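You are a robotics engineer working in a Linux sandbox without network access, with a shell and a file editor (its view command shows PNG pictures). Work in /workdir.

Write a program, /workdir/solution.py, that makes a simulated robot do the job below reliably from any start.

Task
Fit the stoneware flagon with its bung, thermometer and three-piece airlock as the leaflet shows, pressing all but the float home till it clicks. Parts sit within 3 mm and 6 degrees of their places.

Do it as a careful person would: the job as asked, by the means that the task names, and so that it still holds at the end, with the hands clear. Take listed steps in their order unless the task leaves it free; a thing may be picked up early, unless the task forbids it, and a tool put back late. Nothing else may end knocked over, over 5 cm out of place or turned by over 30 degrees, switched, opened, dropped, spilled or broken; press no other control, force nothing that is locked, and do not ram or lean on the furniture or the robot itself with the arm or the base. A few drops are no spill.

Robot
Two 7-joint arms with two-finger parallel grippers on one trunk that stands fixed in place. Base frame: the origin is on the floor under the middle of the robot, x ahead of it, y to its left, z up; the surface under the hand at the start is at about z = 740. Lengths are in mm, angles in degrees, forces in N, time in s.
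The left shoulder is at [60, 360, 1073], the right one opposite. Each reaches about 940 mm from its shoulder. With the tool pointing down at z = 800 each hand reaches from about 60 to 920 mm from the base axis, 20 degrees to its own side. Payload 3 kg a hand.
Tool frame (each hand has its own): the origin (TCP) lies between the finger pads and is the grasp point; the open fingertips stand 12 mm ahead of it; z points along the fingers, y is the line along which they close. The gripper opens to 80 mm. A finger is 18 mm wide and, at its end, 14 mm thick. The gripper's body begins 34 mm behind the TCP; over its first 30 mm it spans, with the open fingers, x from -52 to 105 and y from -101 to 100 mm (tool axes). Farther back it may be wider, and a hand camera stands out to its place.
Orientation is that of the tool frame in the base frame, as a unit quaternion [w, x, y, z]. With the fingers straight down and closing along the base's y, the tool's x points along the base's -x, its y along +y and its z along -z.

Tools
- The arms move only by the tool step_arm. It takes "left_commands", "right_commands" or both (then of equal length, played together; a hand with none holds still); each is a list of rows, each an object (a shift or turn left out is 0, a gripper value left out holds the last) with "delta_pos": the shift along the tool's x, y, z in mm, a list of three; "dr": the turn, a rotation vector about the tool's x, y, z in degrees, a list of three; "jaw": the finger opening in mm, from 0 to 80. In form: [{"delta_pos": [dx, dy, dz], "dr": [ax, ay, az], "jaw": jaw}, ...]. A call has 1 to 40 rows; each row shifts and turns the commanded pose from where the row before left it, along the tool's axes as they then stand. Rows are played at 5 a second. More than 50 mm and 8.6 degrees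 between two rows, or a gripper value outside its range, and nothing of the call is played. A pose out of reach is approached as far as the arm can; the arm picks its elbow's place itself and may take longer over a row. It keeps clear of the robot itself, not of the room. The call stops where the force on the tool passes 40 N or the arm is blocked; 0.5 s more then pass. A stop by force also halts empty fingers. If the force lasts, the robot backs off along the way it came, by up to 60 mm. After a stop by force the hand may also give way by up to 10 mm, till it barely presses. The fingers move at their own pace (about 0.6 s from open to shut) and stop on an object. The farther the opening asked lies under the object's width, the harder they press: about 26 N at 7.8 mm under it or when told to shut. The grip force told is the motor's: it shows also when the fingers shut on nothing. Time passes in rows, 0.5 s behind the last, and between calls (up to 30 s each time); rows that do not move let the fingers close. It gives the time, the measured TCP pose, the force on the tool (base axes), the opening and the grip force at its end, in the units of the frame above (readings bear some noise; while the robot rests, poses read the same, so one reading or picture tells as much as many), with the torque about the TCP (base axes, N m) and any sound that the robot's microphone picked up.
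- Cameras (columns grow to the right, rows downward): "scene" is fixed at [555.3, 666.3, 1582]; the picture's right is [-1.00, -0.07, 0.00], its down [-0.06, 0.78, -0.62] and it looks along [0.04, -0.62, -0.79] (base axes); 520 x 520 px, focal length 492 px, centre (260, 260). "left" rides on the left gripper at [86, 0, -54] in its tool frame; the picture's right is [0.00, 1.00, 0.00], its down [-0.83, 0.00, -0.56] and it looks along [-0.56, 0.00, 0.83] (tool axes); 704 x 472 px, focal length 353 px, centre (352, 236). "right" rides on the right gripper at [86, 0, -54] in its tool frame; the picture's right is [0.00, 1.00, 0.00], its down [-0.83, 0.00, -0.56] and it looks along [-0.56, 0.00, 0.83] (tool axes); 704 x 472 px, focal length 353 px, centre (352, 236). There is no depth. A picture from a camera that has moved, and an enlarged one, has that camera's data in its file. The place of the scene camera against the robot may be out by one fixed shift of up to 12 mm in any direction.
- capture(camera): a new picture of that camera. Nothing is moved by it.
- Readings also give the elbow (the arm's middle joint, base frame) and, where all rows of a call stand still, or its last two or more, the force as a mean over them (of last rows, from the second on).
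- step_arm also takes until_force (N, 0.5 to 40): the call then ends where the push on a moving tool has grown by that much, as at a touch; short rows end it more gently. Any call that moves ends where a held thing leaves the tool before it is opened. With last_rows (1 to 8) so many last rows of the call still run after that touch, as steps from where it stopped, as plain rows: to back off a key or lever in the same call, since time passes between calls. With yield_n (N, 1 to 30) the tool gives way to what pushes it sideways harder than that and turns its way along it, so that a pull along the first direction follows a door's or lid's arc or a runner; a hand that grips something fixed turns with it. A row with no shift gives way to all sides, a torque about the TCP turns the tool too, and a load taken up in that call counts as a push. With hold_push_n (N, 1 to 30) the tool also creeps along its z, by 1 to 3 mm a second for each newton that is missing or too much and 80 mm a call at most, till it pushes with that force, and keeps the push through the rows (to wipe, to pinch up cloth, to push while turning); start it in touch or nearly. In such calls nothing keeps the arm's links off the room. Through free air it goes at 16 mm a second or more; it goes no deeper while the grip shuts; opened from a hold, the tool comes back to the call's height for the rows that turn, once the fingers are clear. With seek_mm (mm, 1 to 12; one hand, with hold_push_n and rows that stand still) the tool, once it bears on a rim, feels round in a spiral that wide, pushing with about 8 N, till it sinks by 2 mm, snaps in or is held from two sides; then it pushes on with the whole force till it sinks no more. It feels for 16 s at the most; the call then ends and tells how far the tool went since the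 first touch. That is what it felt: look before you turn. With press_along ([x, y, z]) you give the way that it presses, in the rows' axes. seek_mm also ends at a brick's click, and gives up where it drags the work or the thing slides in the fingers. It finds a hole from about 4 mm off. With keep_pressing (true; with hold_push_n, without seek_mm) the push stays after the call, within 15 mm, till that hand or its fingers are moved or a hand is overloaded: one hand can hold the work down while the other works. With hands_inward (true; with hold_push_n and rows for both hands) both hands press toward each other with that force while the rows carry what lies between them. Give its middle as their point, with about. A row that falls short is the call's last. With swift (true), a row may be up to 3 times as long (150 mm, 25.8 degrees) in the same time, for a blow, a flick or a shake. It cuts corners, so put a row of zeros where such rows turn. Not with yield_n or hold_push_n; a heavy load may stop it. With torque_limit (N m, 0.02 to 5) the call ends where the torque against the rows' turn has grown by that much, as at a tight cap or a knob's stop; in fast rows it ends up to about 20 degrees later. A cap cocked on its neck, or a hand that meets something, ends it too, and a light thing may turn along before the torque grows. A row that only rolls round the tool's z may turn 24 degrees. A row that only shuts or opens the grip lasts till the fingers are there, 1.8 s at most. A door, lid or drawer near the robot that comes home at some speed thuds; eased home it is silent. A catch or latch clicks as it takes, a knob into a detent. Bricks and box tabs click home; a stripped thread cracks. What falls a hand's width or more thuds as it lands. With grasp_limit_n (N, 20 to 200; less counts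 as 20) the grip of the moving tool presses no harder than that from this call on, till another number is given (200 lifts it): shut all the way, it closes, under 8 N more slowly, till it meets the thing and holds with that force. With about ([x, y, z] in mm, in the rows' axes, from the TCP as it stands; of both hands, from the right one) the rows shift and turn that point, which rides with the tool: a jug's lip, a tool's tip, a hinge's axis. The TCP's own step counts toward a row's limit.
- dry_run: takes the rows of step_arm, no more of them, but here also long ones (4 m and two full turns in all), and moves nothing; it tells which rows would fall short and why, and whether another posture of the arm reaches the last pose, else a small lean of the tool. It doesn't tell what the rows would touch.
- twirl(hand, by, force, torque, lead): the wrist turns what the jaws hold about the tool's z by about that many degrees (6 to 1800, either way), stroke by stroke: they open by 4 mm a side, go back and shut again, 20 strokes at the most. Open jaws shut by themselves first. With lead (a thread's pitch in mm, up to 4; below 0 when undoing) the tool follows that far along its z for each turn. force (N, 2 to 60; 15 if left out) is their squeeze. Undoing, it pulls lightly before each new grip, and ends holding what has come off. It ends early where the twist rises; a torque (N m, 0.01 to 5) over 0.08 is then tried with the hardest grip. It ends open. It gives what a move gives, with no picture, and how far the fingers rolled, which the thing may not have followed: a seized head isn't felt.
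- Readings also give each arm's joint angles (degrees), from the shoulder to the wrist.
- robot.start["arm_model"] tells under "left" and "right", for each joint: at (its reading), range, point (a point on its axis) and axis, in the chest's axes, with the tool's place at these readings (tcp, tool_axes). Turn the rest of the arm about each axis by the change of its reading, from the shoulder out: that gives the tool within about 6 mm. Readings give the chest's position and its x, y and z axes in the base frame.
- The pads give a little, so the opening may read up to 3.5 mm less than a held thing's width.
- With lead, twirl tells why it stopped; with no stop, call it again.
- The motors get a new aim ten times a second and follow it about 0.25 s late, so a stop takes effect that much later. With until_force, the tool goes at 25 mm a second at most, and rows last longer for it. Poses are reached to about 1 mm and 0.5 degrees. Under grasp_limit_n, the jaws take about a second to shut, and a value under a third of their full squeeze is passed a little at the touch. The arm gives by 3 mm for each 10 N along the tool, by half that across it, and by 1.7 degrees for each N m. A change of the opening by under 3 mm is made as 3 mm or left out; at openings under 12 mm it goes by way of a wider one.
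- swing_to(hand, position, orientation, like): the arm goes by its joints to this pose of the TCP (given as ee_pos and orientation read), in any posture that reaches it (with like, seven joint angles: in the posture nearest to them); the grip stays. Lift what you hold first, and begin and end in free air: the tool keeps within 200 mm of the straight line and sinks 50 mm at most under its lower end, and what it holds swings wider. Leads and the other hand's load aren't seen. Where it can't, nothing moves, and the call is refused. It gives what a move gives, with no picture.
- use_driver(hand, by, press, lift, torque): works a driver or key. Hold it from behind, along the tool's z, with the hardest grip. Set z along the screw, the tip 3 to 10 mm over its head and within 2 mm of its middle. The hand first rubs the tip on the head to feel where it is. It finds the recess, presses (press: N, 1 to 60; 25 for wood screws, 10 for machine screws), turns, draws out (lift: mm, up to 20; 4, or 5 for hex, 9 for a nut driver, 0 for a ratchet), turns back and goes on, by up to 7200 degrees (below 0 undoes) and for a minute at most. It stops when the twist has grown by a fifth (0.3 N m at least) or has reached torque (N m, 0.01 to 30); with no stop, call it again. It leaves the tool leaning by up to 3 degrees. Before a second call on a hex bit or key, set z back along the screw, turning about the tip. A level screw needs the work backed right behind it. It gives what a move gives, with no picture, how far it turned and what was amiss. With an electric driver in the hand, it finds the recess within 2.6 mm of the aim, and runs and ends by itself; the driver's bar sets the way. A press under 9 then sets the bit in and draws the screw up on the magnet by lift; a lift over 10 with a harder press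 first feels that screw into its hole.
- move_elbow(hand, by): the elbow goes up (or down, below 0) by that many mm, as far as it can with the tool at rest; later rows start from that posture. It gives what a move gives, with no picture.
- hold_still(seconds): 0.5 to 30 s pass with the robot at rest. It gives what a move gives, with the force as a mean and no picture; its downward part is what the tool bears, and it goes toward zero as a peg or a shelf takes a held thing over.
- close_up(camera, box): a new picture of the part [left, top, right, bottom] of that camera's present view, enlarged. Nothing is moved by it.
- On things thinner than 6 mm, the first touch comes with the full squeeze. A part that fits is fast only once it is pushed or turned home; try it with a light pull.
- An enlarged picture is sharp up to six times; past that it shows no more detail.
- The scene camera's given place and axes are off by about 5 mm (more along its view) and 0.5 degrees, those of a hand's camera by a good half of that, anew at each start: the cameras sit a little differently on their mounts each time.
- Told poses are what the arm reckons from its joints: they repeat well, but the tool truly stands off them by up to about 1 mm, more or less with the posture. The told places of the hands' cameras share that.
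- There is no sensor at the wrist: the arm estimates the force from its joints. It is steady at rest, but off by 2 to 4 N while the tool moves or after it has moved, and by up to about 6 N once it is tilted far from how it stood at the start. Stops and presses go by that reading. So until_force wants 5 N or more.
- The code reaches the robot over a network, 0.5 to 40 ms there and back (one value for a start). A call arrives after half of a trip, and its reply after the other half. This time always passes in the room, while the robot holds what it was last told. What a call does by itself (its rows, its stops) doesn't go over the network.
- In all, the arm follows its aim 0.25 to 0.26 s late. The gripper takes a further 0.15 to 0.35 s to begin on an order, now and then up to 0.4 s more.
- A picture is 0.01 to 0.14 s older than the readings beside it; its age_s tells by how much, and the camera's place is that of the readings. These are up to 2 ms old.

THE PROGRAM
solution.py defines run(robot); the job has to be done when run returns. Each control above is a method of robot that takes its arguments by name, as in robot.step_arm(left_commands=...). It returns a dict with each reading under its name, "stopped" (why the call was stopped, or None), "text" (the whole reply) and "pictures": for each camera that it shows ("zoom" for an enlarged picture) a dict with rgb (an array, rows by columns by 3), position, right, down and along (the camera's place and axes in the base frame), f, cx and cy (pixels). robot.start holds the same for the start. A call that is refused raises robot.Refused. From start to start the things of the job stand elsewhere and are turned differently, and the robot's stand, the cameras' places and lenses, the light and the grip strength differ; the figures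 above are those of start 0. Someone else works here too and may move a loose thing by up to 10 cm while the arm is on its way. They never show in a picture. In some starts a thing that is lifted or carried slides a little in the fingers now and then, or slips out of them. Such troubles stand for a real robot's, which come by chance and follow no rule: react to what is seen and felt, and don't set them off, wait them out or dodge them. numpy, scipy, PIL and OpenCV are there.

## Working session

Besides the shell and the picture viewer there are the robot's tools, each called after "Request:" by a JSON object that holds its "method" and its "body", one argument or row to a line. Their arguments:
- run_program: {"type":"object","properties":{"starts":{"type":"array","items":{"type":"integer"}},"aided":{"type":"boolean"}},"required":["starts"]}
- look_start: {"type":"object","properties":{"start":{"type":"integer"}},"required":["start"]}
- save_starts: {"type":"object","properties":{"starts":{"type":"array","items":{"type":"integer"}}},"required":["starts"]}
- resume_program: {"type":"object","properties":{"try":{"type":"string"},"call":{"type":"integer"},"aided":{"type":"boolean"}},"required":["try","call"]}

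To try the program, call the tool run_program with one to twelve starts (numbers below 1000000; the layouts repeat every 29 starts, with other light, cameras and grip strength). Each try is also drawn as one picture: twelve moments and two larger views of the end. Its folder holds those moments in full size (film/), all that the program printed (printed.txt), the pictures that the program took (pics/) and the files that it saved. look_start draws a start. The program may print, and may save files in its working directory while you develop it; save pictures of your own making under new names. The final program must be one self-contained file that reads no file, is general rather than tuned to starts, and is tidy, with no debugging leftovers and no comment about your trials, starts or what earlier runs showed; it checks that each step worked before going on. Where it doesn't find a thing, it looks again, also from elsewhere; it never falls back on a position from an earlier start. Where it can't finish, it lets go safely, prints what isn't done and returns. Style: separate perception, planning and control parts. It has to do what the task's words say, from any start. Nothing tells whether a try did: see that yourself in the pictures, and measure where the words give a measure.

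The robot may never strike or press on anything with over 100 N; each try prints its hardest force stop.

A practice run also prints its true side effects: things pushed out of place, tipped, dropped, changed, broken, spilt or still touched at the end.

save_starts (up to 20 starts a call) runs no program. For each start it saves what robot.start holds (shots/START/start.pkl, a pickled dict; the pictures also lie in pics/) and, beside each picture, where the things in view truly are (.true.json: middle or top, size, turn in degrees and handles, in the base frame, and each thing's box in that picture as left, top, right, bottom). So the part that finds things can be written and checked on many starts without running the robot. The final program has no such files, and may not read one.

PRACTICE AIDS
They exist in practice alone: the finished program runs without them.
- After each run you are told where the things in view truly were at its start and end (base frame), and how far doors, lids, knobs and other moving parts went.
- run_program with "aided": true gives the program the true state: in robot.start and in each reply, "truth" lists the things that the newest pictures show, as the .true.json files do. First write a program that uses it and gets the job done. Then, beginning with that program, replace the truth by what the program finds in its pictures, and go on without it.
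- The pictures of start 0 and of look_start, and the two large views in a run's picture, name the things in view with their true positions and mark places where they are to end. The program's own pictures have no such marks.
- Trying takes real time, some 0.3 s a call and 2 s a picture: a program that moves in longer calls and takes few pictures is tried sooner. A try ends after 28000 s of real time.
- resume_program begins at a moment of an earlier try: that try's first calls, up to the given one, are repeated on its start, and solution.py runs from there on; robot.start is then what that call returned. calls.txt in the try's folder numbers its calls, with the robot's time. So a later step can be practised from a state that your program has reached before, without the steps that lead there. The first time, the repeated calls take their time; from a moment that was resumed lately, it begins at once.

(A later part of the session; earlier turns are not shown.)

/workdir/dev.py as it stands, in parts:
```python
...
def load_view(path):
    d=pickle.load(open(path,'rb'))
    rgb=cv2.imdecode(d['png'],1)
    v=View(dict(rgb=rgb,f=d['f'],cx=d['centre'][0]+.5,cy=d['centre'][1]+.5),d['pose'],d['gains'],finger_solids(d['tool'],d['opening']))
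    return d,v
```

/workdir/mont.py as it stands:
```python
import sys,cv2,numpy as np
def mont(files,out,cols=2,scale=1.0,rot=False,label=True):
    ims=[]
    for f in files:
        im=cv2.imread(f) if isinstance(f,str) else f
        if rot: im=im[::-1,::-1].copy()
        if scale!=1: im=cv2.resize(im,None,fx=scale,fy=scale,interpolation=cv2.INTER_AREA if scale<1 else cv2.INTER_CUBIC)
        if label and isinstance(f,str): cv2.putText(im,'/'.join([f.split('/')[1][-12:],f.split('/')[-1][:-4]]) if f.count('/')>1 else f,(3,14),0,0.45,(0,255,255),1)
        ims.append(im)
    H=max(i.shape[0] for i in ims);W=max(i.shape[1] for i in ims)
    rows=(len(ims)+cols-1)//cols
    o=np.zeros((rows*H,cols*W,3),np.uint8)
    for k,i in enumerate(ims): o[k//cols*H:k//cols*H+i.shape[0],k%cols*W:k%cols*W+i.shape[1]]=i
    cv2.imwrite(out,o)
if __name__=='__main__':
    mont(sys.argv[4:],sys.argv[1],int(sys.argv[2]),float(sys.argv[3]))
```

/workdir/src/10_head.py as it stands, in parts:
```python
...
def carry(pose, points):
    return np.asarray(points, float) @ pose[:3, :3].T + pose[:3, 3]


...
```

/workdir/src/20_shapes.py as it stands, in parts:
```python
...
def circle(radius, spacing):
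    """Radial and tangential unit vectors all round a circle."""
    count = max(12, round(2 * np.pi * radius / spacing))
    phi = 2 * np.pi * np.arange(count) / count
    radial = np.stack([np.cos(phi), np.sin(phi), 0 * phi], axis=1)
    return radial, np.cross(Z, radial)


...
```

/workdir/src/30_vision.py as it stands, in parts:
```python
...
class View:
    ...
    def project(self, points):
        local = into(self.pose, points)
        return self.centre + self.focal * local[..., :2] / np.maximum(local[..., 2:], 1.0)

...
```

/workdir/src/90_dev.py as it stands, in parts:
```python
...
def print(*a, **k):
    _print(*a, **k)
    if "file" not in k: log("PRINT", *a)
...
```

Request:
{"method": "run_program", "body": {
  "starts": [3],
  "aided": true
}}

```text
start 3: the program ran to its end; ended at 356 s after 256 calls; force stops 2, the hardest at 83 N; side effects: hb bung is still touched; hb airlock is still touched; picture: runs/016_start3/film.png
truly, at the start (base frame, mm): stoneware flagon middle [498.0, 5.0, 799.0], turned -89.0 degrees; airlock float middle [787.0, 136.0, 759.0], turned 161.0 degrees; two-hole bung middle [691.0, 85.0, 755.0], turned 112.0 degrees; thermometer middle [671.0, -217.0, 800.0], turned -73.0 degrees; airlock cup middle [546.0, -260.0, 756.0], turned 20.0 degrees; airlock cap middle [566.0, 250.0, 747.0], turned 115.0 degrees; oak block middle [660.0, -182.0, 758.0], turned -73.0 degrees; leaflet middle [941.0, 123.0, 873.0], turned -87.0 degrees
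truly, at the end (base frame, mm): stoneware flagon middle [495.0, 3.0, 802.0], turned -90.0 degrees; airlock float middle [787.0, 136.0, 759.0], turned 161.0 degrees; two-hole bung middle [493.0, 1.0, 860.0], turned -143.0 degrees; thermometer middle [479.0, -9.0, 865.0], turned -79.0 degrees; airlock cup middle [499.0, -3.0, 918.0], turned 38.0 degrees; airlock cap middle [566.0, 250.0, 747.0], turned 115.0 degrees; oak block middle [662.0, -186.0, 758.0], turned -72.0 degrees; leaflet middle [941.0, 123.0, 873.0], turned -87.0 degrees
cup: the cup has swung in the fingers
cup: the left hand did not arrive (stopped in row 3 (left hand): the force on the tool passed its limit at 56 N (the readings are from after the stop); the commanded pose is now the measured one)
cup: the bung is not where it was
the right hand did not arrive (stopped in row 9 (right hand): the force on the tool passed its limit at 83 N (the readings are from after the stop); the commanded pose is now the measured one)
Not fitted: cup, float, cap
```

```bash
cd /workdir && tail -n +38 runs/016_start3/log.txt | cut -c1-230
```

```text
[51 t51] PLAN pick_to_fit ('bung', ('left', 'right')) (np.float64(1.7), 'left', array([ 692.3,   84. ,  769.5, -105. ,    0. ]), 'theta', 0, 'short', 0.0) 0.8s
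[52 t56]   step l 22 [ 693.4   86.4 1127.3] F [-1.6  1.2  1.3] w 80.0 J [ 24  25  -1  75   0  80 -82] 
[53 t59]   step l 9 [691.9  85.5 891.9] F [-1.  0.  2.] w 80.0 J [ 25  36  -2  94   1  50 -82] 
[54 t60]   step l 3 [692.1  85.4 892.1] F [-0.3  1.1  1.3] w 76.9 J [ 25  36  -1  93   2  51 -82] 
[56 t60] confirm bung True shares [0.98] [690.6  85.7 755. ] ERR [-0.4  0.7  0. ] tilt 0.0/0 
[57 t61]   step l 4 [690.7  85.  804.6] F [-0.5  0.2  1.7] w 76.9 J [ 24  45  -1  93   1  42 -82] 
[58 t63]   step l 3 [691.   85.1 772.9] F [-0.9 -0.3  1.3] w 76.9 J [ 24  48  -1  92   1  40 -82] 
[59 t63] confirm bung True shares [0.85] [691.   85.7 755.1] ERR [-0.   0.7  0.1] tilt 0.0/0 
[60 t64]   step l 1 [690.7  86.5 769. ] F [0.2 1.5 2.1] w 76.9 J [ 24  49  -1  92   1  40 -82] 
[61 t67]   step l 3 [690.7  86.5 769.1] F [0.2 1.7 1.7] w 48.4 J [ 24  49   0  92   1  40 -82] 
[62 t68]   step l 3 [690.4  87.  798.3] F [-0.6  0.3 -0.5] w 48.4 J [ 25  45  -2  93   2  42 -82] 
[63 t68] measure_hold bung True shares [0.82, 0.82, 0.82, 0.82, 0.39] [690.   86.  784.3] ERR [0.  0.  0.3] tilt 0.2/0 pad [ 0.8 -0.7 26. ] tip [-1.1 -0.  29. ] tilt 0.1 roll -0.0
[64 t68]   dry 5 every row is in reach
[64 t68] PLAN place_held ('left',) (np.float64(3.2), 'left', array([498.3,   3.6, 871. ,   0. ,   0.1]), 'theta', 0, 'short', 0) 0.6s
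[65 t71]   step l 11 [ 689.4   86.9 1008.7] F [-0.9  0.9 -1.4] w 48.4 J [ 24  27  -1  90   0  63 -82] 
[66 t76]   step l 22 [ 536.1    3.7 1006.8] F [1.5 0.7 0.1] w 48.4 J [ 47  12 -10 113   2  55  35] 
[68 t76] confirm flagon True shares [0.55] [498.2   4.5 799. ] ERR [ 0.2 -0.5 -0. ] tilt 0.0/0 
[69 t76] measure_hold bung True shares [0.72, 0.71, 0.72, 0.71, 0.39] [537.3   3.2 992.9] ERR [ 0.3  0.2 -0.1] tilt 0.4/0 pad [ 0.5 -1.1 25.9] tip [-1.2 -0.6 28.9] tilt 0.3 roll 0.0
[70 t78]   step l 3 [ 497.1    5.3 1006.5] F [ 0.7 -0.4  0.3] w 48.4 J [ 48   7  -9 120   2  54  38] 
[71 t80]   step l 6 [497.4   5.2 906.9] F [-1.   0.9  2.2] w 48.4 J [ 47  16  -8 124   4  40  36] 
[72 t80] measure_hold bung True shares [0.75, 0.75, 0.42, 0.76, 0.44] [498.4   5.2 893. ] ERR [0.4 0.2 0. ] tilt 0.1/0 pad [ 0.8 -0.6 25.9] tip [-1.2 -0.  28.9] tilt 0.3 roll 0.0
[73 t82]   step l 2 [497.2   3.8 899.3] F [-0.6  0.6  0.9] w 55.8 J [ 47  17  -8 124   4  40  36] 
[74 t83]   step l 1 [496.8   5.  894.6] F [-0.8 -0.3  0.4] w 56.1 J [ 47  17  -8 124   4  39  36] 
[75 t84]   step l 1 [496.9   3.9 892.3] F [-0.5 -0.2  0.9] w 56.1 J [ 47  18  -8 124   4  39  36] 
[76 t84]   step l 1 [497.5   4.5 888.9] F [-0.8  0.8  1.1] w 56.1 J [ 47  18  -8 124   4  38  36] 
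[77 t87]   step l 11 [497.7   5.  872.1] F [-1.8  2.3  4.1] w 56.1 J [ 46  20  -7 124   4  36  36] 
[78 t88]   step l 1 [497.7   5.  872.1] F [-2.5  2.7  7.1] w 56.1 J [ 46  20  -7 124   4  36  36] 
[79 t88]   step l 1 [497.7   4.9 872.1] F [-3.2  3.4  9.3] w 56.1 J [ 46  20  -7 124   4  36  36] 
[80 t89]   step l 1 [497.8   4.9 872. ] F [-4.   4.  11.4] w 56.1 J [ 46  20  -7 124   4  36  36] 
[81 t90]   step l 1 [497.8   4.9 872. ] F [-4.7  4.6 13.8] w 56.1 J [ 46  20  -7 124   4  36  36] 
[82 t90]   step l 1 [497.8   4.8 872. ] F [-5.3  5.2 15.9] w 56.1 J [ 46  20  -7 124   4  36  36] 
[83 t91]   step l 1 [497.8   4.8 871.9] F [-6.2  5.9 18.1] w 56.1 J [ 46  20  -7 124   4  36  36] 
[84 t92]   step l 1 [497.8   4.8 871.9] F [-7.5  7.1 22.2] w 56.1 J [ 46  20  -7 124   5  36  36] 
[85 t93]   step l 1 [497.8   4.8 871.8] F [-8.1  7.7 24.2] w 56.1 J [ 46  20  -7 124   5  36  36] 
[86 t93]   step l 1 [497.8   4.8 871.8] F [-9.   8.4 26.3] w 56.1 J [ 46  20  -7 124   5  36  36] 
[87 t94]   step l 1 [497.4   5.3 871. ] F [-10.1   8.2  28.8] w 56.1 J [ 46  20  -7 124   5  36  36] ['heard: snap']
[88 t96]   step l 5 [497.4   5.3 871. ] F [-0.3 -0.6  0.8] w 56.1 J [ 46  20  -7 125   4  36  36] 
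[89 t97]   step l 3 [497.4   5.2 872. ] F [-1.  0.  2.] w 67.3 J [ 46  20  -7 125   4  36  36] 
[90 t98]   step l 5 [497.2   5.  911.9] F [-0.5  0.  -0.5] w 67.3 J [ 46  15  -8 124   3  41  37] 
[91 t100]   step l 5 [ 497.3    4.2 1007.7] F [-0.8 -0.6  0.2] w 67.3 J [ 46   7  -7 120   1  54  38] 
[92 t101]   step l 3 [ 536.     4.5 1007.6] F [-1.9  0.4 -0.2] w 67.3 J [ 44  12  -8 113   2  55  35] 
[93 t103]   step l 3 [ 536.2    4.4 1007.5] F [-0.7 -0.4 -0.5] w 80.0 J [ 44  12  -8 113   2  55  35] 
[94 t103] in_seat bung True shares [0.99, 0.98, 0.98, 0.98] [497.8   4.4 858.3] ERR [-0.2 -0.6  1.3] tilt 0.8/0 off seat [-0.6 -0.1  1.3]
[95 t105]   step l 6 [ 535.8    3.7 1130.6] F [ 0.5  1.2 -0.5] w 80.0 J [ 44   6  -7 102   1  72  36] 
[96 t109]   step l 18 [ 328.5  449.4 1131.1] F [ 0.3 -1.8  0.1] w 80.0 J [ 22 -61 -29 152 -25  86   9] 
[97 t109]   dry 8 every row is in reach
[97 t109] PLAN pick_to_fit ('thermometer', ('left', 'right')) (np.float64(1.4), 'right', array([ 669.1, -216.7,  835.9,   45. ,    0. ]), 'theta', 1, 'short', 0.0) 0.5s
[98 t113]   step r 15 [ 667.2 -215.7 1129.7] F [ 0.8 -0.6 -1.4] w 80.0 J [ 12  12   2  95   0  74 -31] 
[99 t115]   step r 8 [ 666.3 -216.7  937.2] F [ 0.2 -1.6  0.5] w 80.0 J [ 11  22   2 110  -1  48 -32] 
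[100 t117]   step r 3 [ 666.3 -216.8  937. ] F [ 0.2 -1.4  0.4] w 31.6 J [ 11  22   2 110  -1  48 -32] 
[102 t117] confirm thermometer True shares [0.73] [ 670.4 -217.6  800.2] ERR [-0.6 -0.6  0.2] tilt 2.3/2 
[103 t118]   step r 2 [ 670.2 -219.4  937.1] F [-0.2 -0.1  2.2] w 31.6 J [ 11  22   2 109  -1  49 -31] 
[104 t119]   step r 4 [ 670.9 -218.1  870.8] F [ 0.9 -1.   1.9] w 31.6 J [ 11  29   2 110  -1  41 -31] 
[105 t121]   step r 3 [ 671.  -218.8  838.2] F [ 0.4 -1.4  1.4] w 31.6 J [ 11  32   2 110  -2  38 -31] 
[106 t121] confirm thermometer True shares [0.83] [ 671.3 -216.9  799.1] ERR [ 0.3  0.1 -0.9] tilt 2.2/2 
[107 t122]   step r 1 [ 672.3 -218.5  835.1] F [1.4 0.5 0.7] w 31.6 J [ 11  33   2 110  -2  38 -31] 
[108 t123]   step r 3 [ 672.  -218.1  834.8] F [0.8 0.3 1.8] w 11.8 J [ 11  33   2 110  -2  38 -31] 
[109 t125]   step r 4 [ 672.  -218.2  880.3] F [ 1.4 -0.5  0.3] w 11.8 J [ 11  28   2 110  -2  42 -31] 
[110 t125] measure_hold thermometer True shares [0.81, 0.73, 0.73, 0.72, 0.74] [ 672.2 -218.2  844.4] ERR [ 0.2 -0.2 -1.6] tilt 0.3/0 pad [-0.2 -0.2 89.4] tip [ 0.1 -0.3 92.4] tilt -0.2 roll 0.2
[111 t125]   dry 4 every row is in reach
[111 t125] PLAN place_held ('right',) (np.float64(0.3), 'right', array([483.7,  -5.9, 898.4,  45. ,  -0.2]), 'theta', 0, 'short', 0) 0.4s
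[112 t127]   step r 8 [ 672.3 -218.2 1021.5] F [-0.5  0.3 -2.7] w 11.8 J [ 10  16   3 104  -1  60 -31] 
[113 t131]   step r 15 [ 508.8   19.  1021.5] F [ 2.5 -0.8 -1.1] w 11.8 J [ 27  10  14 114  -3  57  -3] 
[115 t131] confirm bung True shares [0.96] [497.5   4.3 857. ] ERR [-0.5 -0.7 -0. ] tilt 0.0/0 
[116 t131] measure_hold thermometer True shares [0.76, 0.53, 0.67, 0.53, 0.69] [509.4  19.  985.7] ERR [ 0.4  0.  -1.3] tilt 0.3/0 pad [-0.7 -0.1 89.3] tip [-0.2 -0.5 92.3] tilt -0.3 roll 0.1
[117 t133]   step r 3 [ 483.6   -6.3 1021.3] F [0.3 1.3 1. ] w 11.8 J [ 26   4  14 122  -1  54  -4] 
[118 t134]   step r 3 [483.2  -5.7 984.8] F [0.8 0.6 1.7] w 11.8 J [ 26   7  14 124  -2  49  -4] 
[119 t134] measure_hold thermometer True shares [0.82, 0.7, 0.73, 0.51, 0.82] [484.   -5.5 949.2] ERR [-0.   0.5 -0.8] tilt 0.1/1 pad [-0.7 -0.2 89.1] tip [-0.3 -0.5 92.1] tilt -0.3 roll 0.1
[120 t135]   step r 2 [483.8  -6.8 975.9] F [-0.1 -0.6 -0.7] w 11.8 J [ 26   7  14 124  -2  48  -4] 
[121 t136]   step r 1 [483.   -5.6 972.2] F [ 1.   0.4 -1. ] w 11.8 J [ 26   8  14 125  -3  48  -3] 
[122 t136]   step r 1 [483.   -6.7 968.6] F [ 0.1 -1.  -1. ] w 11.8 J [ 26   8  14 125  -3  47  -3] 
[123 t137]   step r 1 [482.6  -6.  967. ] F [-0.7 -1.2  0.1] w 11.8 J [ 26   8  14 125  -3  47  -3] 
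[124 t146]   step r 39 [483.8  -5.4 898.1] F [-0.5 -0.2  2.3] w 11.8 J [ 27  16  13 127  -6  38  -1] 
[125 t146]   step r 1 [483.7  -5.4 898.1] F [ 0.5 -0.6  3.7] w 11.8 J [ 27  16  13 127  -6  38  -1] 
[126 t147]   step r 1 [483.9  -5.2 898. ] F [-0.3 -1.6  7.4] w 11.8 J [ 27  16  13 127  -6  38  -1] 
[127 t148]   step r 1 [484.   -5.2 898. ] F [-1.3 -2.6  9.7] w 11.8 J [ 27  16  13 127  -6  38  -1] 
[128 t148]   step r 1 [484.1  -5.1 898. ] F [-2.  -3.2 12.2] w 11.8 J [ 27  16  13 127  -6  38  -1] 
[129 t149]   step r 1 [484.1  -5.  897.9] F [-2.4 -3.9 14.2] w 11.8 J [ 27  16  13 127  -6  38  -1] 
[130 t150]   step r 1 [484.2  -5.  897.9] F [-3.2 -4.5 16.5] w 11.8 J [ 27  16  13 127  -6  38  -1] 
[131 t150]   step r 1 [484.4  -4.7 897.8] F [-3.9 -4.9 18.5] w 11.8 J [ 27  16  13 127  -6  38  -1] 
[132 t151]   step r 1 [484.5  -4.7 897.7] F [-4.5 -5.4 20.7] w 11.8 J [ 27  16  13 127  -6  38  -1] 
[133 t152]   step r 1 [484.4  -5.4 897. ] F [-6.  -6.6 22.7] w 11.8 J [ 27  16  13 127  -6  38  -1] ['heard: snap']
[134 t153]   step r 4 [484.5  -5.4 897. ] F [ 1.5 -0.2 -0.7] w 11.8 J [ 26  16  13 127  -6  38  -1] 
[135 t155]   step r 3 [483.6  -5.4 897.1] F [-0.7 -1.4 -0.2] w 21.7 J [ 27  16  13 127  -6  38  -1] 
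[136 t156]   step r 5 [483.   -5.2 936.8] F [ 0.8  0.1 -0.7] w 21.7 J [ 26  11  14 126  -4  43  -2] 
[137 t158]   step r 4 [ 483.4   -5.4 1022.4] F [-0.5  1.   0.6] w 21.7 J [ 25   4  15 122  -1  55  -4] 
[138 t159]   step r 3 [ 509.6   19.9 1022.1] F [ 0.6 -2.  -1. ] w 21.7 J [ 26  10  15 114  -3  57  -3] 
[139 t161]   step r 3 [ 509.9   18.7 1021.7] F [-1.1 -0.3 -1.6] w 79.7 J [ 26  10  15 114  -3  56  -3] 
[140 t161] in_seat thermometer True shares [0.68, 0.68, 0.66, 0.55, 0.53, 0.3, 0.2, 0.19] [483.9  -5.6 861.9] ERR [-1.1 -0.6 -1.1] tilt 0.2/0 off seat [-0.2  0.2 -0.6]
[141 t162]   step r 5 [ 510.    19.  1130.4] F [-0.1 -0.3 -2.5] w 79.7 J [ 25   5  15 104  -1  71  -4] 
[142 t167]   step r 18 [ 331.1 -450.6 1130.9] F [-0.9  0.3  0.7] w 79.7 J [ -1 -53 -13 153 -11  79  -7] 
[143 t167]   dry 15 every row is in reach
[143 t167] PLAN pick_to_fit ('cup', ('left', 'right')) (np.float64(1.9), 'left', array([ 538.2, -240.1,  758. ,  -69.9,  -15. ]), 'theta', 74, 'short', 0.0) 0.8s
[144 t173]   step l 25 [ 535.4 -223.5 1128.6] F [-1.3  1.6  0. ] w 80.0 J [ 59  29 -13  74  13  64 -26] 
[145 t175]   step l 10 [ 531.8 -224.5  886.4] F [-1.1  1.4  1.7] w 80.0 J [ 58  42  -9  89  18  36 -31] 
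[146 t177]   step l 3 [ 531.7 -224.5  886.4] F [-1.1  1.4  1.7] w 52.1 J [ 58  42  -9  89  18  36 -31] 
[148 t177] confirm cup True shares [0.97] [ 546.5 -260.3  756.1] ERR [ 0.5 -0.3  0.1] tilt 89.9/90 
[149 t178]   step l 2 [ 540.2 -241.1  886.9] F [-1.1  2.1 -0.9] w 52.1 J [ 58  45  -9  83  18  39 -30] 
[150 t179]   step l 5 [ 539.5 -241.8  794.2] F [-0.2  2.1  2. ] w 52.1 J [ 56  55  -6  80  18  32 -32] 
[151 t181]   step l 3 [ 539.7 -241.3  761.9] F [-1.2  0.9  1. ] w 52.1 J [ 56  59  -5  78  18  30 -32] 
[152 t181] confirm cup True shares [0.84] [ 546.7 -260.7  756.2] ERR [ 0.7 -0.7  0.2] tilt 89.9/90 
[153 t182]   step l 1 [ 539.7 -242.   758.9] F [-1.1  1.1  2.2] w 52.1 J [ 56  59  -5  78  18  29 -32] 
[154 t184]   step l 3 [ 539.7 -242.1  759. ] F [-0.7  1.1  1.8] w 31.0 J [ 56  59  -6  78  18  30 -31] 
[155 t185]   step l 3 [ 539.5 -242.2  789.1] F [-0.6  1.3 -0.4] w 31.0 J [ 57  56  -7  80  19  32 -32] 
[156 t185] measure_hold cup True shares [0.85, 0.85, 0.84, 0.8, 0.81] [ 546.4 -260.8  786.6] ERR [ 0.4  0.2 -0.4] tilt 90.0/90 pad [ 0.4 -0.  57.9] tip [-56.1   0.3  17.4] tilt 75.2 roll -0.4
[157 t185]   dry 10 every row is in reach
[157 t185] PLAN place_held ('left',) (np.float64(2.5), 'left', array([509.4,  12.6, 902.6,  30. ,  75.2]), 'theta', 75, 'short', 0) 0.5s
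[158 t188]   step l 11 [ 540.  -241.7  992.4] F [-1.3  1.1  0.1] w 31.0 J [ 59  38 -11  80  15  50 -28] 
[159 t194]   step l 28 [602.2 101.8 992.3] F [-1.5 -1.   0.8] w 31.0 J [ 69  19 -47 112  17  55  78] 
[160 t197]   step l 13 [601.4 101.8 992. ] F [ 0.1  3.9 -1.3] w 31.0 J [ 38  28 -33 104  68  92  44] 
[161 t199]   step l 8 [634.9  85.9 992.1] F [1.9 2.1 0.4] w 31.0 J [ 25  54 -24  57  55 122  40] 
[162 t201]   step l 5 [635.1  84.2 915. ] F [1.5 3.1 1.2] w 31.0 J [ 25  60 -22  58  54 117  35] 
[164 t201] confirm bung True shares [0.63] [498.1   3.8 857. ] ERR [ 0.1 -1.2 -0. ] tilt 0.0/0 
[165 t201] measure_hold cup True shares [0.82, 0.82, 0.81, 0.82, 0.71] [637.6  85.7 895.4] ERR [ 0.6 -0.3 -0.6] tilt 15.1/15 pad [ 0.5 -0.  57.8] tip [-56.    0.4  17.1] tilt 75.3 roll -0.4
[166 t203]   step l 5 [635.1  84.4 993.7] F [ 2.1  3.3 -2.1] w 31.0 J [ 25  55 -24  56  56 123  39] 
[167 t205]   step l 8 [508.1  13.4 992.1] F [ 4.3  2.5 -0.5] w 31.0 J [ 36  39 -22  89  61 118  36] 
[168 t206]   step l 3 [508.6  14.2 950.5] F [ 3.4  2.8 -0.2] w 31.0 J [ 35  43 -20  88  60 116  33] 
[169 t206] measure_hold cup True shares [0.75, 0.75, 0.82, 0.6, 0.76] [489.8   3.2 931.9] ERR [-16.2  -9.8   0.9] tilt 29.9/0 pad [-7.5 -0.1 63.7] tip [-40.1   0.4  53.1] tilt 45.4 roll -0.4
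[169 t206] PRINT cup: the cup has swung in the fingers
[170 t206]   dry 7 every row is in reach
[170 t206] PLAN set_down_held ('left',) (np.float64(2.1), 'left', array([ 500. , -180. ,  777.6,  -50.8,  -25. ]), 'theta', 45, 'short', 0.0) 0.4s
[171 t208]   step l 4 [ 508.4   13.7 1001.7] F [ 2.4  4.1 -0.5] w 31.0 J [ 36  39 -22  88  61 119  37] 
[172 t210]   step l 6 [ 508.9   14.4 1000.4] F [ 1.9  4.  -1.2] w 31.0 J [ 39  27 -24 109  73 101  40] 
[173 t214]   step l 16 [ 508.4   13.7 1000.9] F [0.  2.  0.9] w 31.0 J [ 67   9 -30 120   5  53  87] 
[174 t219]   step l 22 [ 500.1 -179.3 1001.7] F [-1.4  2.3  0.9] w 31.0 J [ 60  20 -10 111   8  24  -5] 
[175 t221]   step l 11 [ 499.5 -181.   802.9] F [-1.2  2.8  1.9] w 31.0 J [ 54  42  -2 109  11   3  -9] 
[176 t224]   step l 10 [ 500.  -179.4  776.3] F [-0.4  0.2  1. ] w 31.0 J [ 53  46  -1 108  11   1  -9] 
[177 t225]   step l 3 [ 500.  -179.4  776.3] F [-0.3  0.2  1.1] w 41.9 J [ 53  46  -1 108  11   1  -9] 
[178 t228]   step l 9 [ 500.2 -179.5  897. ] F [-2.1  1.9 -0.1] w 41.9 J [ 58  31  -6 112  12  12  -8] 
[179 t230]   step l 9 [ 499.3 -180.8 1129.5] F [-1.   1.4 -1.1] w 41.9 J [ 61  12 -10 103   3  40  -2] 
[180 t235]   step l 23 [ 332.4  450.3 1129.5] F [-0.9 -0.6  0.5] w 41.9 J [ 24 -61 -30 152 -26  86   9] 
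[181 t237]   step l 3 [ 332.4  450.3 1129.5] F [-0.7 -0.6  0.8] w 80.0 J [ 24 -61 -30 152 -26  86  10] 
[182 t237]   dry 2 every row is in reach
[183 t239]   step l 10 [ 428.8  218.7 1130.1] F [-1.1  1.4  1.5] w 80.0 J [ 42 -31 -18 139  -9  71  29] 
[184 t240]   step l 3 [ 429.8  220.9 1099.4] F [-0.6 -0.1  2.4] w 80.0 J [ 42 -30 -19 143 -10  66  29] 
[186 t240] search cup True shares [0.92] [ 509.1 -199.5  755.6] ERR [ 2.1 -3.5 -0.4] tilt 90.0/90 
[187 t244]   step l 3 [ 429.8  221.  1130.6] F [-0.8  1.  -0.1] w 80.0 J [ 41 -31 -18 139 -10  71  29] 
[188 t246]   step l 10 [ 329.1  449.2 1129.7] F [ 0.5 -1.8  0.8] w 80.0 J [ 24 -61 -30 152 -26  86  10] 
[189 t246]   dry 15 every row is in reach
[189 t246] PLAN pick_to_fit ('cup', ('left', 'right')) (np.float64(1.5), 'left', array([ 495.7, -182.3,  758.3,  -52.1,  -28. ]), 'theta', 62, 'short', 0.0) 0.9s
[190 t252]   step l 22 [ 472.2 -152.8 1129.8] F [-1.8  3.3  0. ] w 80.0 J [ 62   5 -11 112   2  38  -2] 
[191 t254]   step l 10 [ 472.1 -153.4  878.6] F [-1.5  1.6  1.3] w 80.0 J [ 58  28  -5 120  15   7 -12] 
[192 t256]   step l 3 [ 472.1 -153.4  878.7] F [-1.5  1.6  1.3] w 51.8 J [ 58  28  -5 120  15   7 -12] 
[194 t256] confirm cup True shares [0.94] [ 507.6 -196.2  755.7] ERR [ 0.6 -0.2 -0.3] tilt 89.9/90 
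[195 t257]   step l 3 [ 493.5 -179.5  878.9] F [-1.5  2.9 -1.1] w 51.8 J [ 56  32  -4 114  15   5 -13] 
[196 t258]   step l 4 [ 494.7 -179.2  794.2] F [-2.   0.8  1.3] w 51.8 J [ 53  43   0 110  15  -2 -14] 
[197 t260]   step l 3 [ 493.7 -179.3  761.7] F [-1.8  2.5 -0.1] w 51.8 J [ 52  48   1 108  14  -5 -14] 
[198 t260] confirm cup True shares [1.0] [ 507.8 -195.9  755.9] ERR [ 0.8  0.1 -0.1] tilt 89.6/90 
[199 t261]   step l 1 [ 494.8 -177.6  757.6] F [-1.4  1.   1.5] w 51.8 J [ 52  49   2 108  14  -5 -14] 
[200 t263]   step l 3 [ 494.9 -177.6  757.7] F [-1.3  1.   1.5] w 31.0 J [ 52  49   2 108  14  -5 -14] 
[201 t264]   step l 3 [ 494.9 -178.1  787.7] F [-1.1  1.3  0. ] w 31.0 J [ 52  44   1 110  14  -3 -14] 
[202 t264] measure_hold cup True shares [1.0, 1.0, 1.0, 0.99, 0.98] [ 508.7 -195.8  786.1] ERR [0.7 0.2 0.1] tilt 90.6/90 pad [ 0.8 -0.  59.9] tip [-53.4   0.   30.1] tilt 62.3 roll -0.0
[203 t264]   dry 10 every row is in reach
[203 t264] PLAN place_held ('left',) (np.float64(1.8), 'left', array([507.3,  14.1, 905.3,  45. ,  62.3]), 'theta', 62, 'short', 0) 0.5s
[204 t267]   step l 11 [ 494.9 -179.2  995.8] F [-1.9  2.1 -0.9] w 31.0 J [ 62  20 -11 114  11  18  -9] 
[205 t273]   step l 25 [607.8 119.4 995.7] F [-1.  -0.7  2.7] w 31.0 J [ 67  19 -47 112  16  56  79] 
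[206 t276]   step l 13 [608.3 117.7 995. ] F [ 0.8  3.7 -2.1] w 31.0 J [ 34  28 -31 104  67  91  45] 
[207 t278]   step l 6 [610.8 118.1 995.3] F [ 1.3  3.2 -0.9] w 31.0 J [ 30  39 -29  85  58 109  38] 
[208 t279]   step l 5 [610.3 116.5 915.5] F [1.1 2.5 0.3] w 31.0 J [ 29  45 -27  86  59 104  33] 
[210 t279] confirm bung True shares [0.58] [498.5   3.7 857. ] ERR [ 0.5 -1.3 -0. ] tilt 0.0/0 
[211 t279] measure_hold cup True shares [1.0, 1.0, 1.0, 1.0, 1.0] [610.1 116.  893.3] ERR [ 0.1  0.  -0.7] tilt 2.2/2 pad [ 1.3 -0.2 59.6] tip [-53.2   0.1  29.8] tilt 62.0 roll -0.3
[212 t281]   step l 5 [611.1 116.6 996.2] F [ 0.8  3.1 -1.5] w 31.0 J [ 30  38 -29  85  58 109  38] 
[213 t284]   step l 9 [489.6  -2.7 995.2] F [3.3 4.  0. ] w 31.0 J [ 46  24 -26 108  62  94  42] 
[214 t285]   step l 3 [491.4  -4.3 977.3] F [2.1 4.3 0.1] w 31.0 J [ 45  26 -25 108  63  93  40] ['stops so far: 1, the hardest at 56 N', 'stopped in row 3 (left hand): the force on the tool passed its limit at 56 N (the readings 
[214 t285] PRINT cup: the left hand did not arrive (stopped in row 3 (left hand): the force on the tool passed its limit at 56 N (the readings are from after the stop); the commanded pose is now the measured one)
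[215 t285]   dry 6 every row is in reach
[215 t285] PLAN set_down_held ('left',) (np.float64(2.1), 'left', array([ 500. , -180. ,  760.5,  -50.8,  -25. ]), 'theta', 62, 'short', 0.0) 0.1s
[216 t286]   step l 2 [491.6  -4.1 996.5] F [ 1.6  3.7 -1.2] w 31.0 J [ 44  24 -25 108  62  94  41] ['stops so far: 1, the hardest at 56 N']
[217 t287]   step l 2 [491.6  -3.7 995. ] F [ 2.2  2.9 -1.2] w 31.0 J [ 45  22 -25 112  65  90  43] ['stops so far: 1, the hardest at 56 N']
[218 t290]   step l 14 [491.6  -4.6 995.8] F [ 0.8 -0.4  0.7] w 31.0 J [ 68   9 -28 120   5  52  86] ['stops so far: 1, the hardest at 56 N']
[219 t295]   step l 21 [ 501.1 -179.2  995. ] F [-1.8  3.   0. ] w 31.0 J [ 57  21  -6 111   5  23  -3] ['stops so far: 1, the hardest at 56 N']
[220 t298]   step l 11 [ 499.7 -180.9  785.5] F [-1.9  2.3  0.2] w 31.0 J [ 54  45  -2 108   9   2  -7] ['stops so far: 1, the hardest at 56 N']
[221 t300]   step l 10 [ 499.8 -179.8  759.9] F [-1.7  2.2  2.9] w 31.0 J [ 53  48  -1 106   9   0  -7] ['stops so far: 1, the hardest at 56 N']
[222 t302]   step l 3 [ 499.6 -179.6  759. ] F [-1.3  1.4  2.5] w 41.9 J [ 53  48  -1 106   9   0  -7] ['stops so far: 1, the hardest at 56 N']
[223 t304]   step l 9 [ 499.8 -179.4  879.2] F [-0.7  1.9 -0.5] w 41.9 J [ 55  33  -4 112   8  10  -6] ['stops so far: 1, the hardest at 56 N']
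[224 t306]   step l 10 [ 500.2 -179.9 1130. ] F [-0.7  1.9 -0.2] w 41.9 J [ 57  12  -6 103   2  41  -1] ['stops so far: 1, the hardest at 56 N']
[225 t312]   step l 23 [ 331.8  450.  1127.3] F [-0.3 -1.1  1.5] w 41.9 J [ 22 -60 -30 152 -25  85   8] ['stops so far: 1, the hardest at 56 N']
[226 t312]   step l 2 [ 330.6  449.4 1129.9] F [-0.1 -0.3 -0.3] w 41.9 J [ 22 -60 -29 152 -25  86   9] ['stops so far: 1, the hardest at 56 N']
[227 t314]   step l 3 [ 330.5  449.4 1130. ] F [-0.2 -0.4 -0.2] w 80.0 J [ 22 -60 -29 152 -25  86   9] ['stops so far: 1, the hardest at 56 N']
[228 t314]   dry 2 every row is in reach
[229 t317]   step l 10 [ 429.7  219.7 1129.3] F [-2.   1.1  0.3] w 80.0 J [ 40 -30 -16 139  -9  71  29] ['stops so far: 1, the hardest at 56 N']
[230 t318]   step l 2 [ 430.4  221.  1100.1] F [-1.1  0.   2.7] w 80.0 J [ 40 -30 -17 142  -9  66  28] ['stops so far: 1, the hardest at 56 N']
[232 t318] search cup True shares [0.93, 0.1] [ 516.9 -190.   756.4] ERR [ 1.9 -3.   0.4] tilt 90.1/90 
[233 t321]   step l 2 [ 429.9  220.8 1130.3] F [-1.1  0.5  0. ] w 80.0 J [ 39 -30 -16 139  -8  71  28] ['stops so far: 1, the hardest at 56 N']
[234 t324]   step l 10 [ 329.6  449.5 1130.8] F [ 0.3 -0.5  1.4] w 80.0 J [ 22 -60 -29 152 -25  86   9] ['stops so far: 1, the hardest at 56 N']
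[235 t324]   dry 11 every row is in reach
[235 t324] PLAN pick_to_fit ('cup', ('left', 'right')) (np.float64(4.1), 'right', array([ 502.9, -173.1,  758.9,  129.5,   30. ]), 'theta', -60, 'short', 0.0) 1.5s
[236 t330]   step r 27 [ 474.4 -138.5 1131.1] F [ 0.1 -1.5 -2.8] w 79.7 J [ 36 -16   3 130 -32  69 -79] ['stops so far: 1, the hardest at 56 N']
[237 t332]   step r 10 [ 475.5 -138.5  875.2] F [-0.2 -0.1 -1.3] w 79.7 J [ 32   9   2 141 -53  40 -51] ['stops so far: 1, the hardest at 56 N']
[238 t334]   step r 3 [ 475.5 -138.5  875.4] F [-0.2 -0.4 -1. ] w 51.8 J [ 32   9   2 141 -53  40 -51] ['stops so far: 1, the hardest at 56 N']
[240 t334] confirm cup True shares [0.98] [ 515.1 -188.   755.6] ERR [ 0.1 -1.  -0.4] tilt 90.3/90 
[241 t336]   step r 3 [ 500.8 -171.   875.5] F [ 0.2 -0.3 -2.9] w 51.8 J [ 29   9   0 141 -54  37 -55] ['stops so far: 1, the hardest at 56 N']
[242 t337]   step r 4 [ 501.3 -171.2  792.5] F [ 0.5 -2.1 -2.2] w 51.8 J [ 33  22  -6 137 -65  30 -42] ['stops so far: 1, the hardest at 56 N']
[243 t339]   step r 3 [ 501.  -170.6  761. ] F [-1.1 -2.3 -2.1] w 51.8 J [ 34  28  -7 134 -69  29 -37] ['stops so far: 1, the hardest at 56 N']
[244 t339] confirm cup True shares [0.98] [ 515.  -187.3  755.4] ERR [-0.  -0.3 -0.6] tilt 90.5/90 
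[245 t340]   step r 1 [ 501.1 -170.7  758. ] F [-1.  -0.9 -3.3] w 51.8 J [ 34  28  -7 134 -69  28 -37] ['stops so far: 1, the hardest at 56 N']
[246 t341]   step r 3 [ 501.1 -170.8  758. ] F [-0.9 -0.8 -3.2] w 31.0 J [ 34  28  -7 134 -69  28 -37] ['stops so far: 1, the hardest at 56 N']
[247 t342]   step r 3 [ 500.7 -170.5  787.3] F [-0.1 -1.9 -3.5] w 31.0 J [ 33  23  -6 136 -66  30 -41] ['stops so far: 1, the hardest at 56 N']
[248 t342] measure_hold cup True shares [0.92, 0.92, 0.92, 0.92, 0.92] [ 514.8 -187.1  784.8] ERR [-0.2 -0.1 -0.2] tilt 90.4/90 pad [-0.   0.4 59.1] tip [51.3 -0.3 32.4] tilt -60.2 roll -0.1
[249 t342]   dry 5 every row is in reach
[249 t342] PLAN place_held ('right',) (np.float64(1.7), 'right', array([487.3,  -5.7, 904.6,  45. , -60.2]), 'theta', -60, 'short', 0) 0.8s
[250 t346]   step r 12 [ 502.2 -171.3 1023.6] F [-0.1 -2.4 -3.1] w 31.0 J [ 32  -9   0 139 -39  52 -73] ['stops so far: 1, the hardest at 56 N']
[251 t351]   step r 21 [ 467.5  -25.4 1023.9] F [ 2.3 -0.9  0.3] w 31.0 J [ 33  -8   7 144  11  19 -14] ['stops so far: 1, the hardest at 56 N']
[253 t351] confirm bung False shares [0.45] [497.4   4.5 857. ] ERR [-0.6 -0.5 -0. ] tilt 0.0/0 
[253 t351] forget flagon
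[253 t351] PRINT cup: the bung is not where it was
[254 t351]   dry 2 every row is in reach
[254 t351] PLAN set_down_held ('right',) (np.float64(0.4), 'right', array([500. ,   0. , 760.1,  39.3,  29.8]), 'theta', -60, 'short', 0.0) 0.2s
[255 t354]   step r 12 [ 499.7   -0.1 1024.3] F [-0.3 -0.9 -0.6] w 31.0 J [32 26  8 88 -3 97  2] ['stops so far: 1, the hardest at 56 N']
[256 t356]   step r 12 [505.1   2.4 890.4] F [ 2.7  2.5 -1.1] w 31.3 J [34 35  6 94 -3 82  2] ['stops so far: 2, the hardest at 83 N', 'stopped in row 9 (right hand): the force on the tool passed its limit at 83 N (the readings ar
[256 t356] PRINT the right hand did not arrive (stopped in row 9 (right hand): the force on the tool passed its limit at 83 N (the readings are from after the stop); the commanded pose is now the measured one)
[256 t356] PRINT Not fitted: cup, float, cap
```

View /workdir/runs/016_start3/film.png

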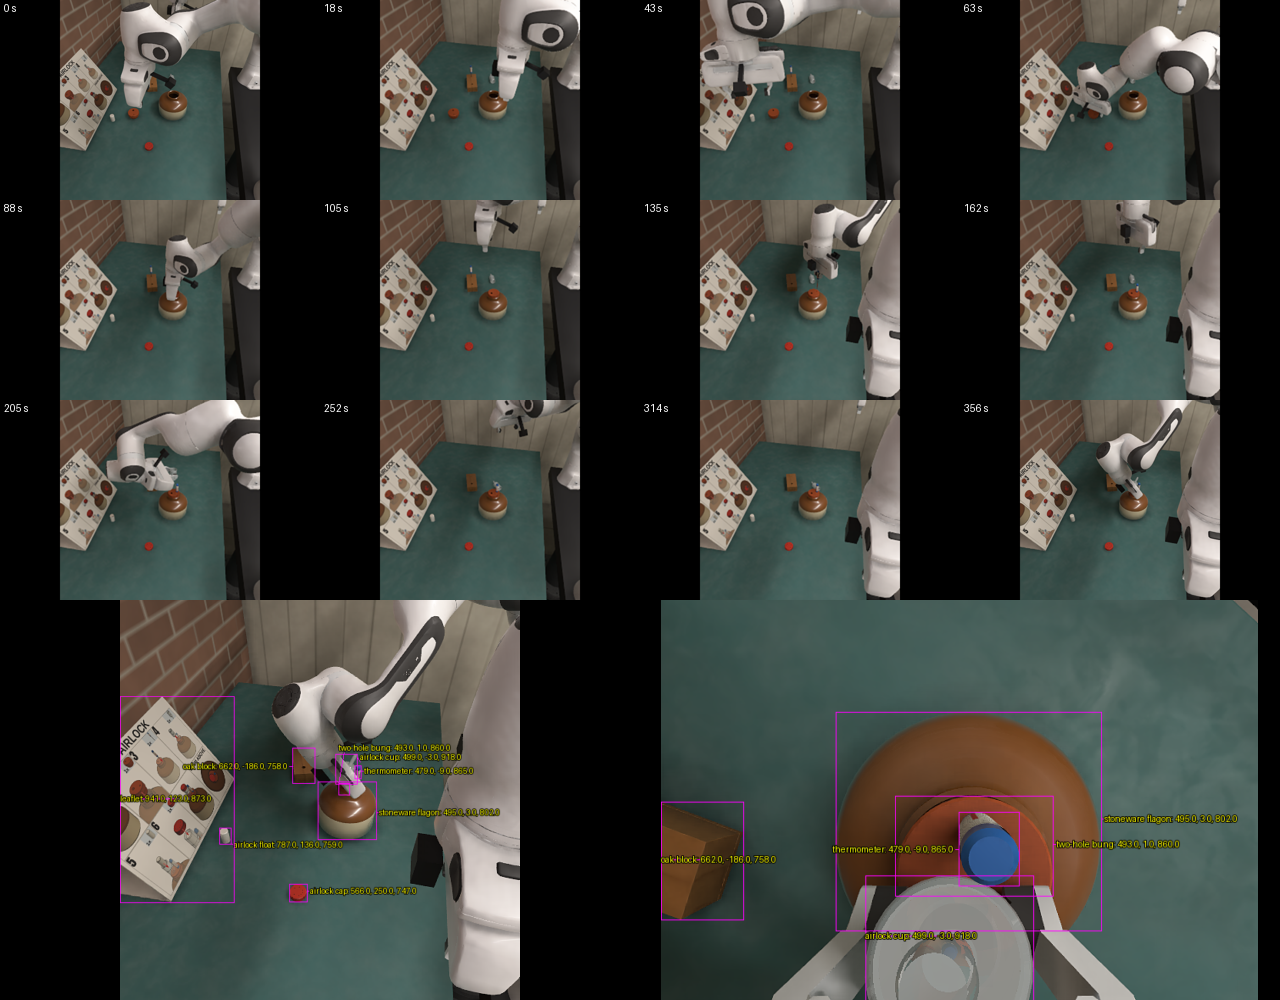

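```bash
cd /workdir/runs/016_start3 && python3 ../../mont.py ../../v/m.png 3 0.8 o0094_bung.jpg o0140_thermometer.jpg o0156_cup.jpg o0164_bung.jpg o0165_cup.jpg o0169_cup.jpg o0210_bung.jpg o0211_cup.jpg o0253_bung.jpg; python3 - <<'E'
import pickle,glob
for f in sorted(glob.glob('v0*.pkl')):
    d=pickle.load(open(f,'rb')); t=d['truth'].get('block')
    if t: print(f,t['centre'],t['yaw'],end='; ')
E
```

```text
v0056.pkl [660.0, -182.0, 758.0] -73.0; v0059.pkl [660.0, -182.0, 758.0] -73.0; v0063.pkl [660.0, -182.0, 758.0] -73.0; v0068.pkl [660.0, -182.0, 758.0] -73.0; v0069.pkl [660.0, -182.0, 758.0] -73.0; v0072.pkl [660.0, -182.0, 758.0] -73.0; v0094.pkl [660.0, -182.0, 758.0] -73.0; v0102.pkl [660.0, -182.0, 758.0] -73.0; v0106.pkl [660.0, -182.0, 758.0] -73.0; v0110.pkl [662.0, -186.0, 758.0] -72.0; v0115.pkl [662.0, -186.0, 758.0] -72.0; v0116.pkl [662.0, -186.0, 758.0] -72.0; v0119.pkl [662.0, -186.0, 758.0] -72.0; v0140.pkl [662.0, -186.0, 758.0] -72.0; v0148.pkl [662.0, -186.0, 758.0] -72.0; v0152.pkl [662.0, -186.0, 758.0] -72.0; v0156.pkl [662.0, -186.0, 758.0] -72.0; v0164.pkl [662.0, -186.0, 758.0] -72.0; v0165.pkl [662.0, -186.0, 758.0] -72.0; v0169.pkl [662.0, -186.0, 758.0] -72.0; v0194.pkl [662.0, -186.0, 758.0] -72.0; v0198.pkl [662.0, -186.0, 758.0] -72.0; v0202.pkl [662.0, -186.0, 758.0] -72.0; v0210.pkl [662.0, -186.0, 758.0] -72.0; v0211.pkl [662.0, -186.0, 758.0] -72.0; v0240.pkl [662.0, -186.0, 758.0] -72.0; v0244.pkl [662.0, -186.0, 758.0] -72.0; v0248.pkl [662.0, -186.0, 758.0] -72.0; v0253.pkl [662.0, -186.0, 758.0] -72.0; 
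```

View /workdir/v/m.png

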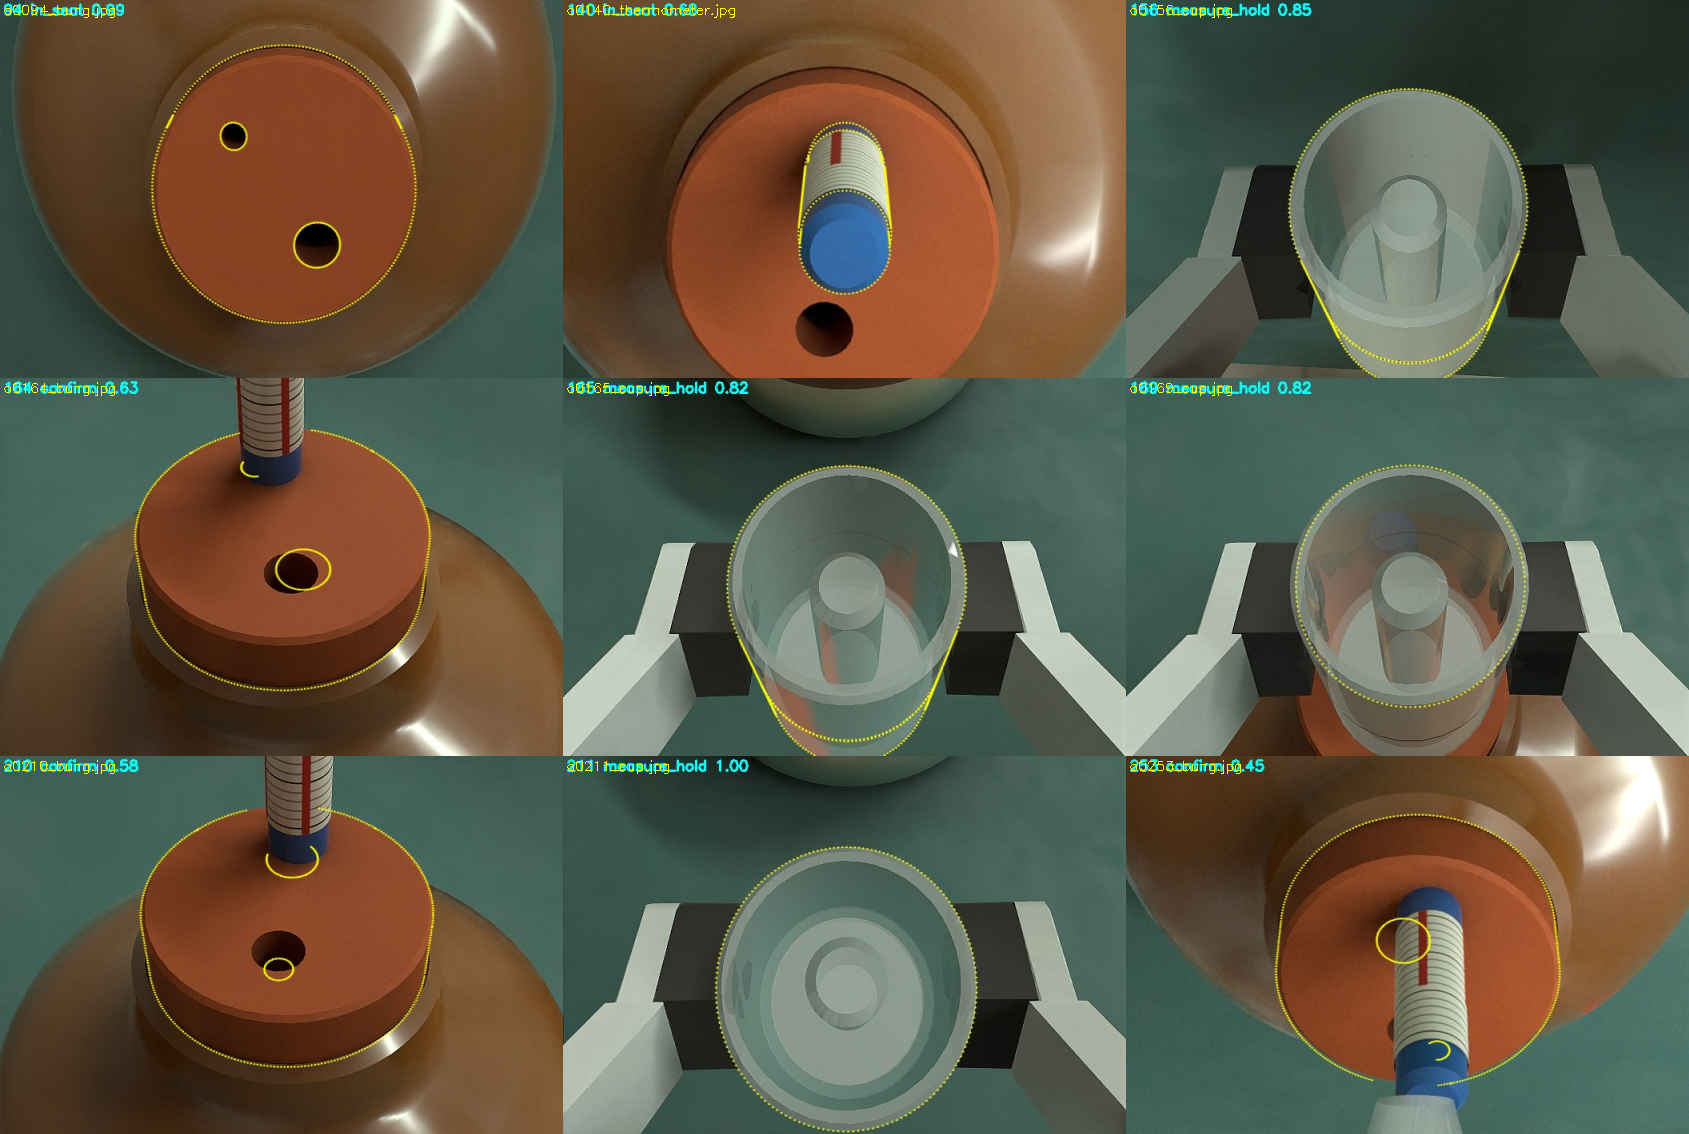

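```bash
cd /workdir && cat > t17.py <<'E'
from dev import *
rings=[(14.4,77.7),(14.4,30),(12.2,28),(3.4,63),(4.8,60),(14.4,53.5)]
import sys
if len(sys.argv)>1: rings=eval(sys.argv[1])
fs=[]
for n in (156,202,211,198):
    d,v=load_view(f'runs/016_start3/v{n:04d}.pkl')
    im=np.clip(v.rgb[:,:,::-1]*1.5,0,255).astype('u1').copy()
    for k,(r,z) in enumerate(rings):
        rad,_=circle(r,1.5)
        for u,w in v.project(carry(d['fit'],r*rad+z*Z)): cv2.circle(im,(int(u*16),int(w*16)),14,[(0,255,255),(0,0,255),(255,0,0),(0,255,0),(255,0,255),(255,255,0)][k],-1,cv2.LINE_AA,4)
    cv2.imwrite(f'v/q{n}.png',im[60:,130:580]); fs.append(f'v/q{n}.png')
mont('v/m.png',2,1.5,fs) if False else None
E
python3 t17.py; python3 mont.py v/m.png 2 1.6 v/q156.png v/q202.png v/q211.png v/q198.png
```

```text
(no output)
```

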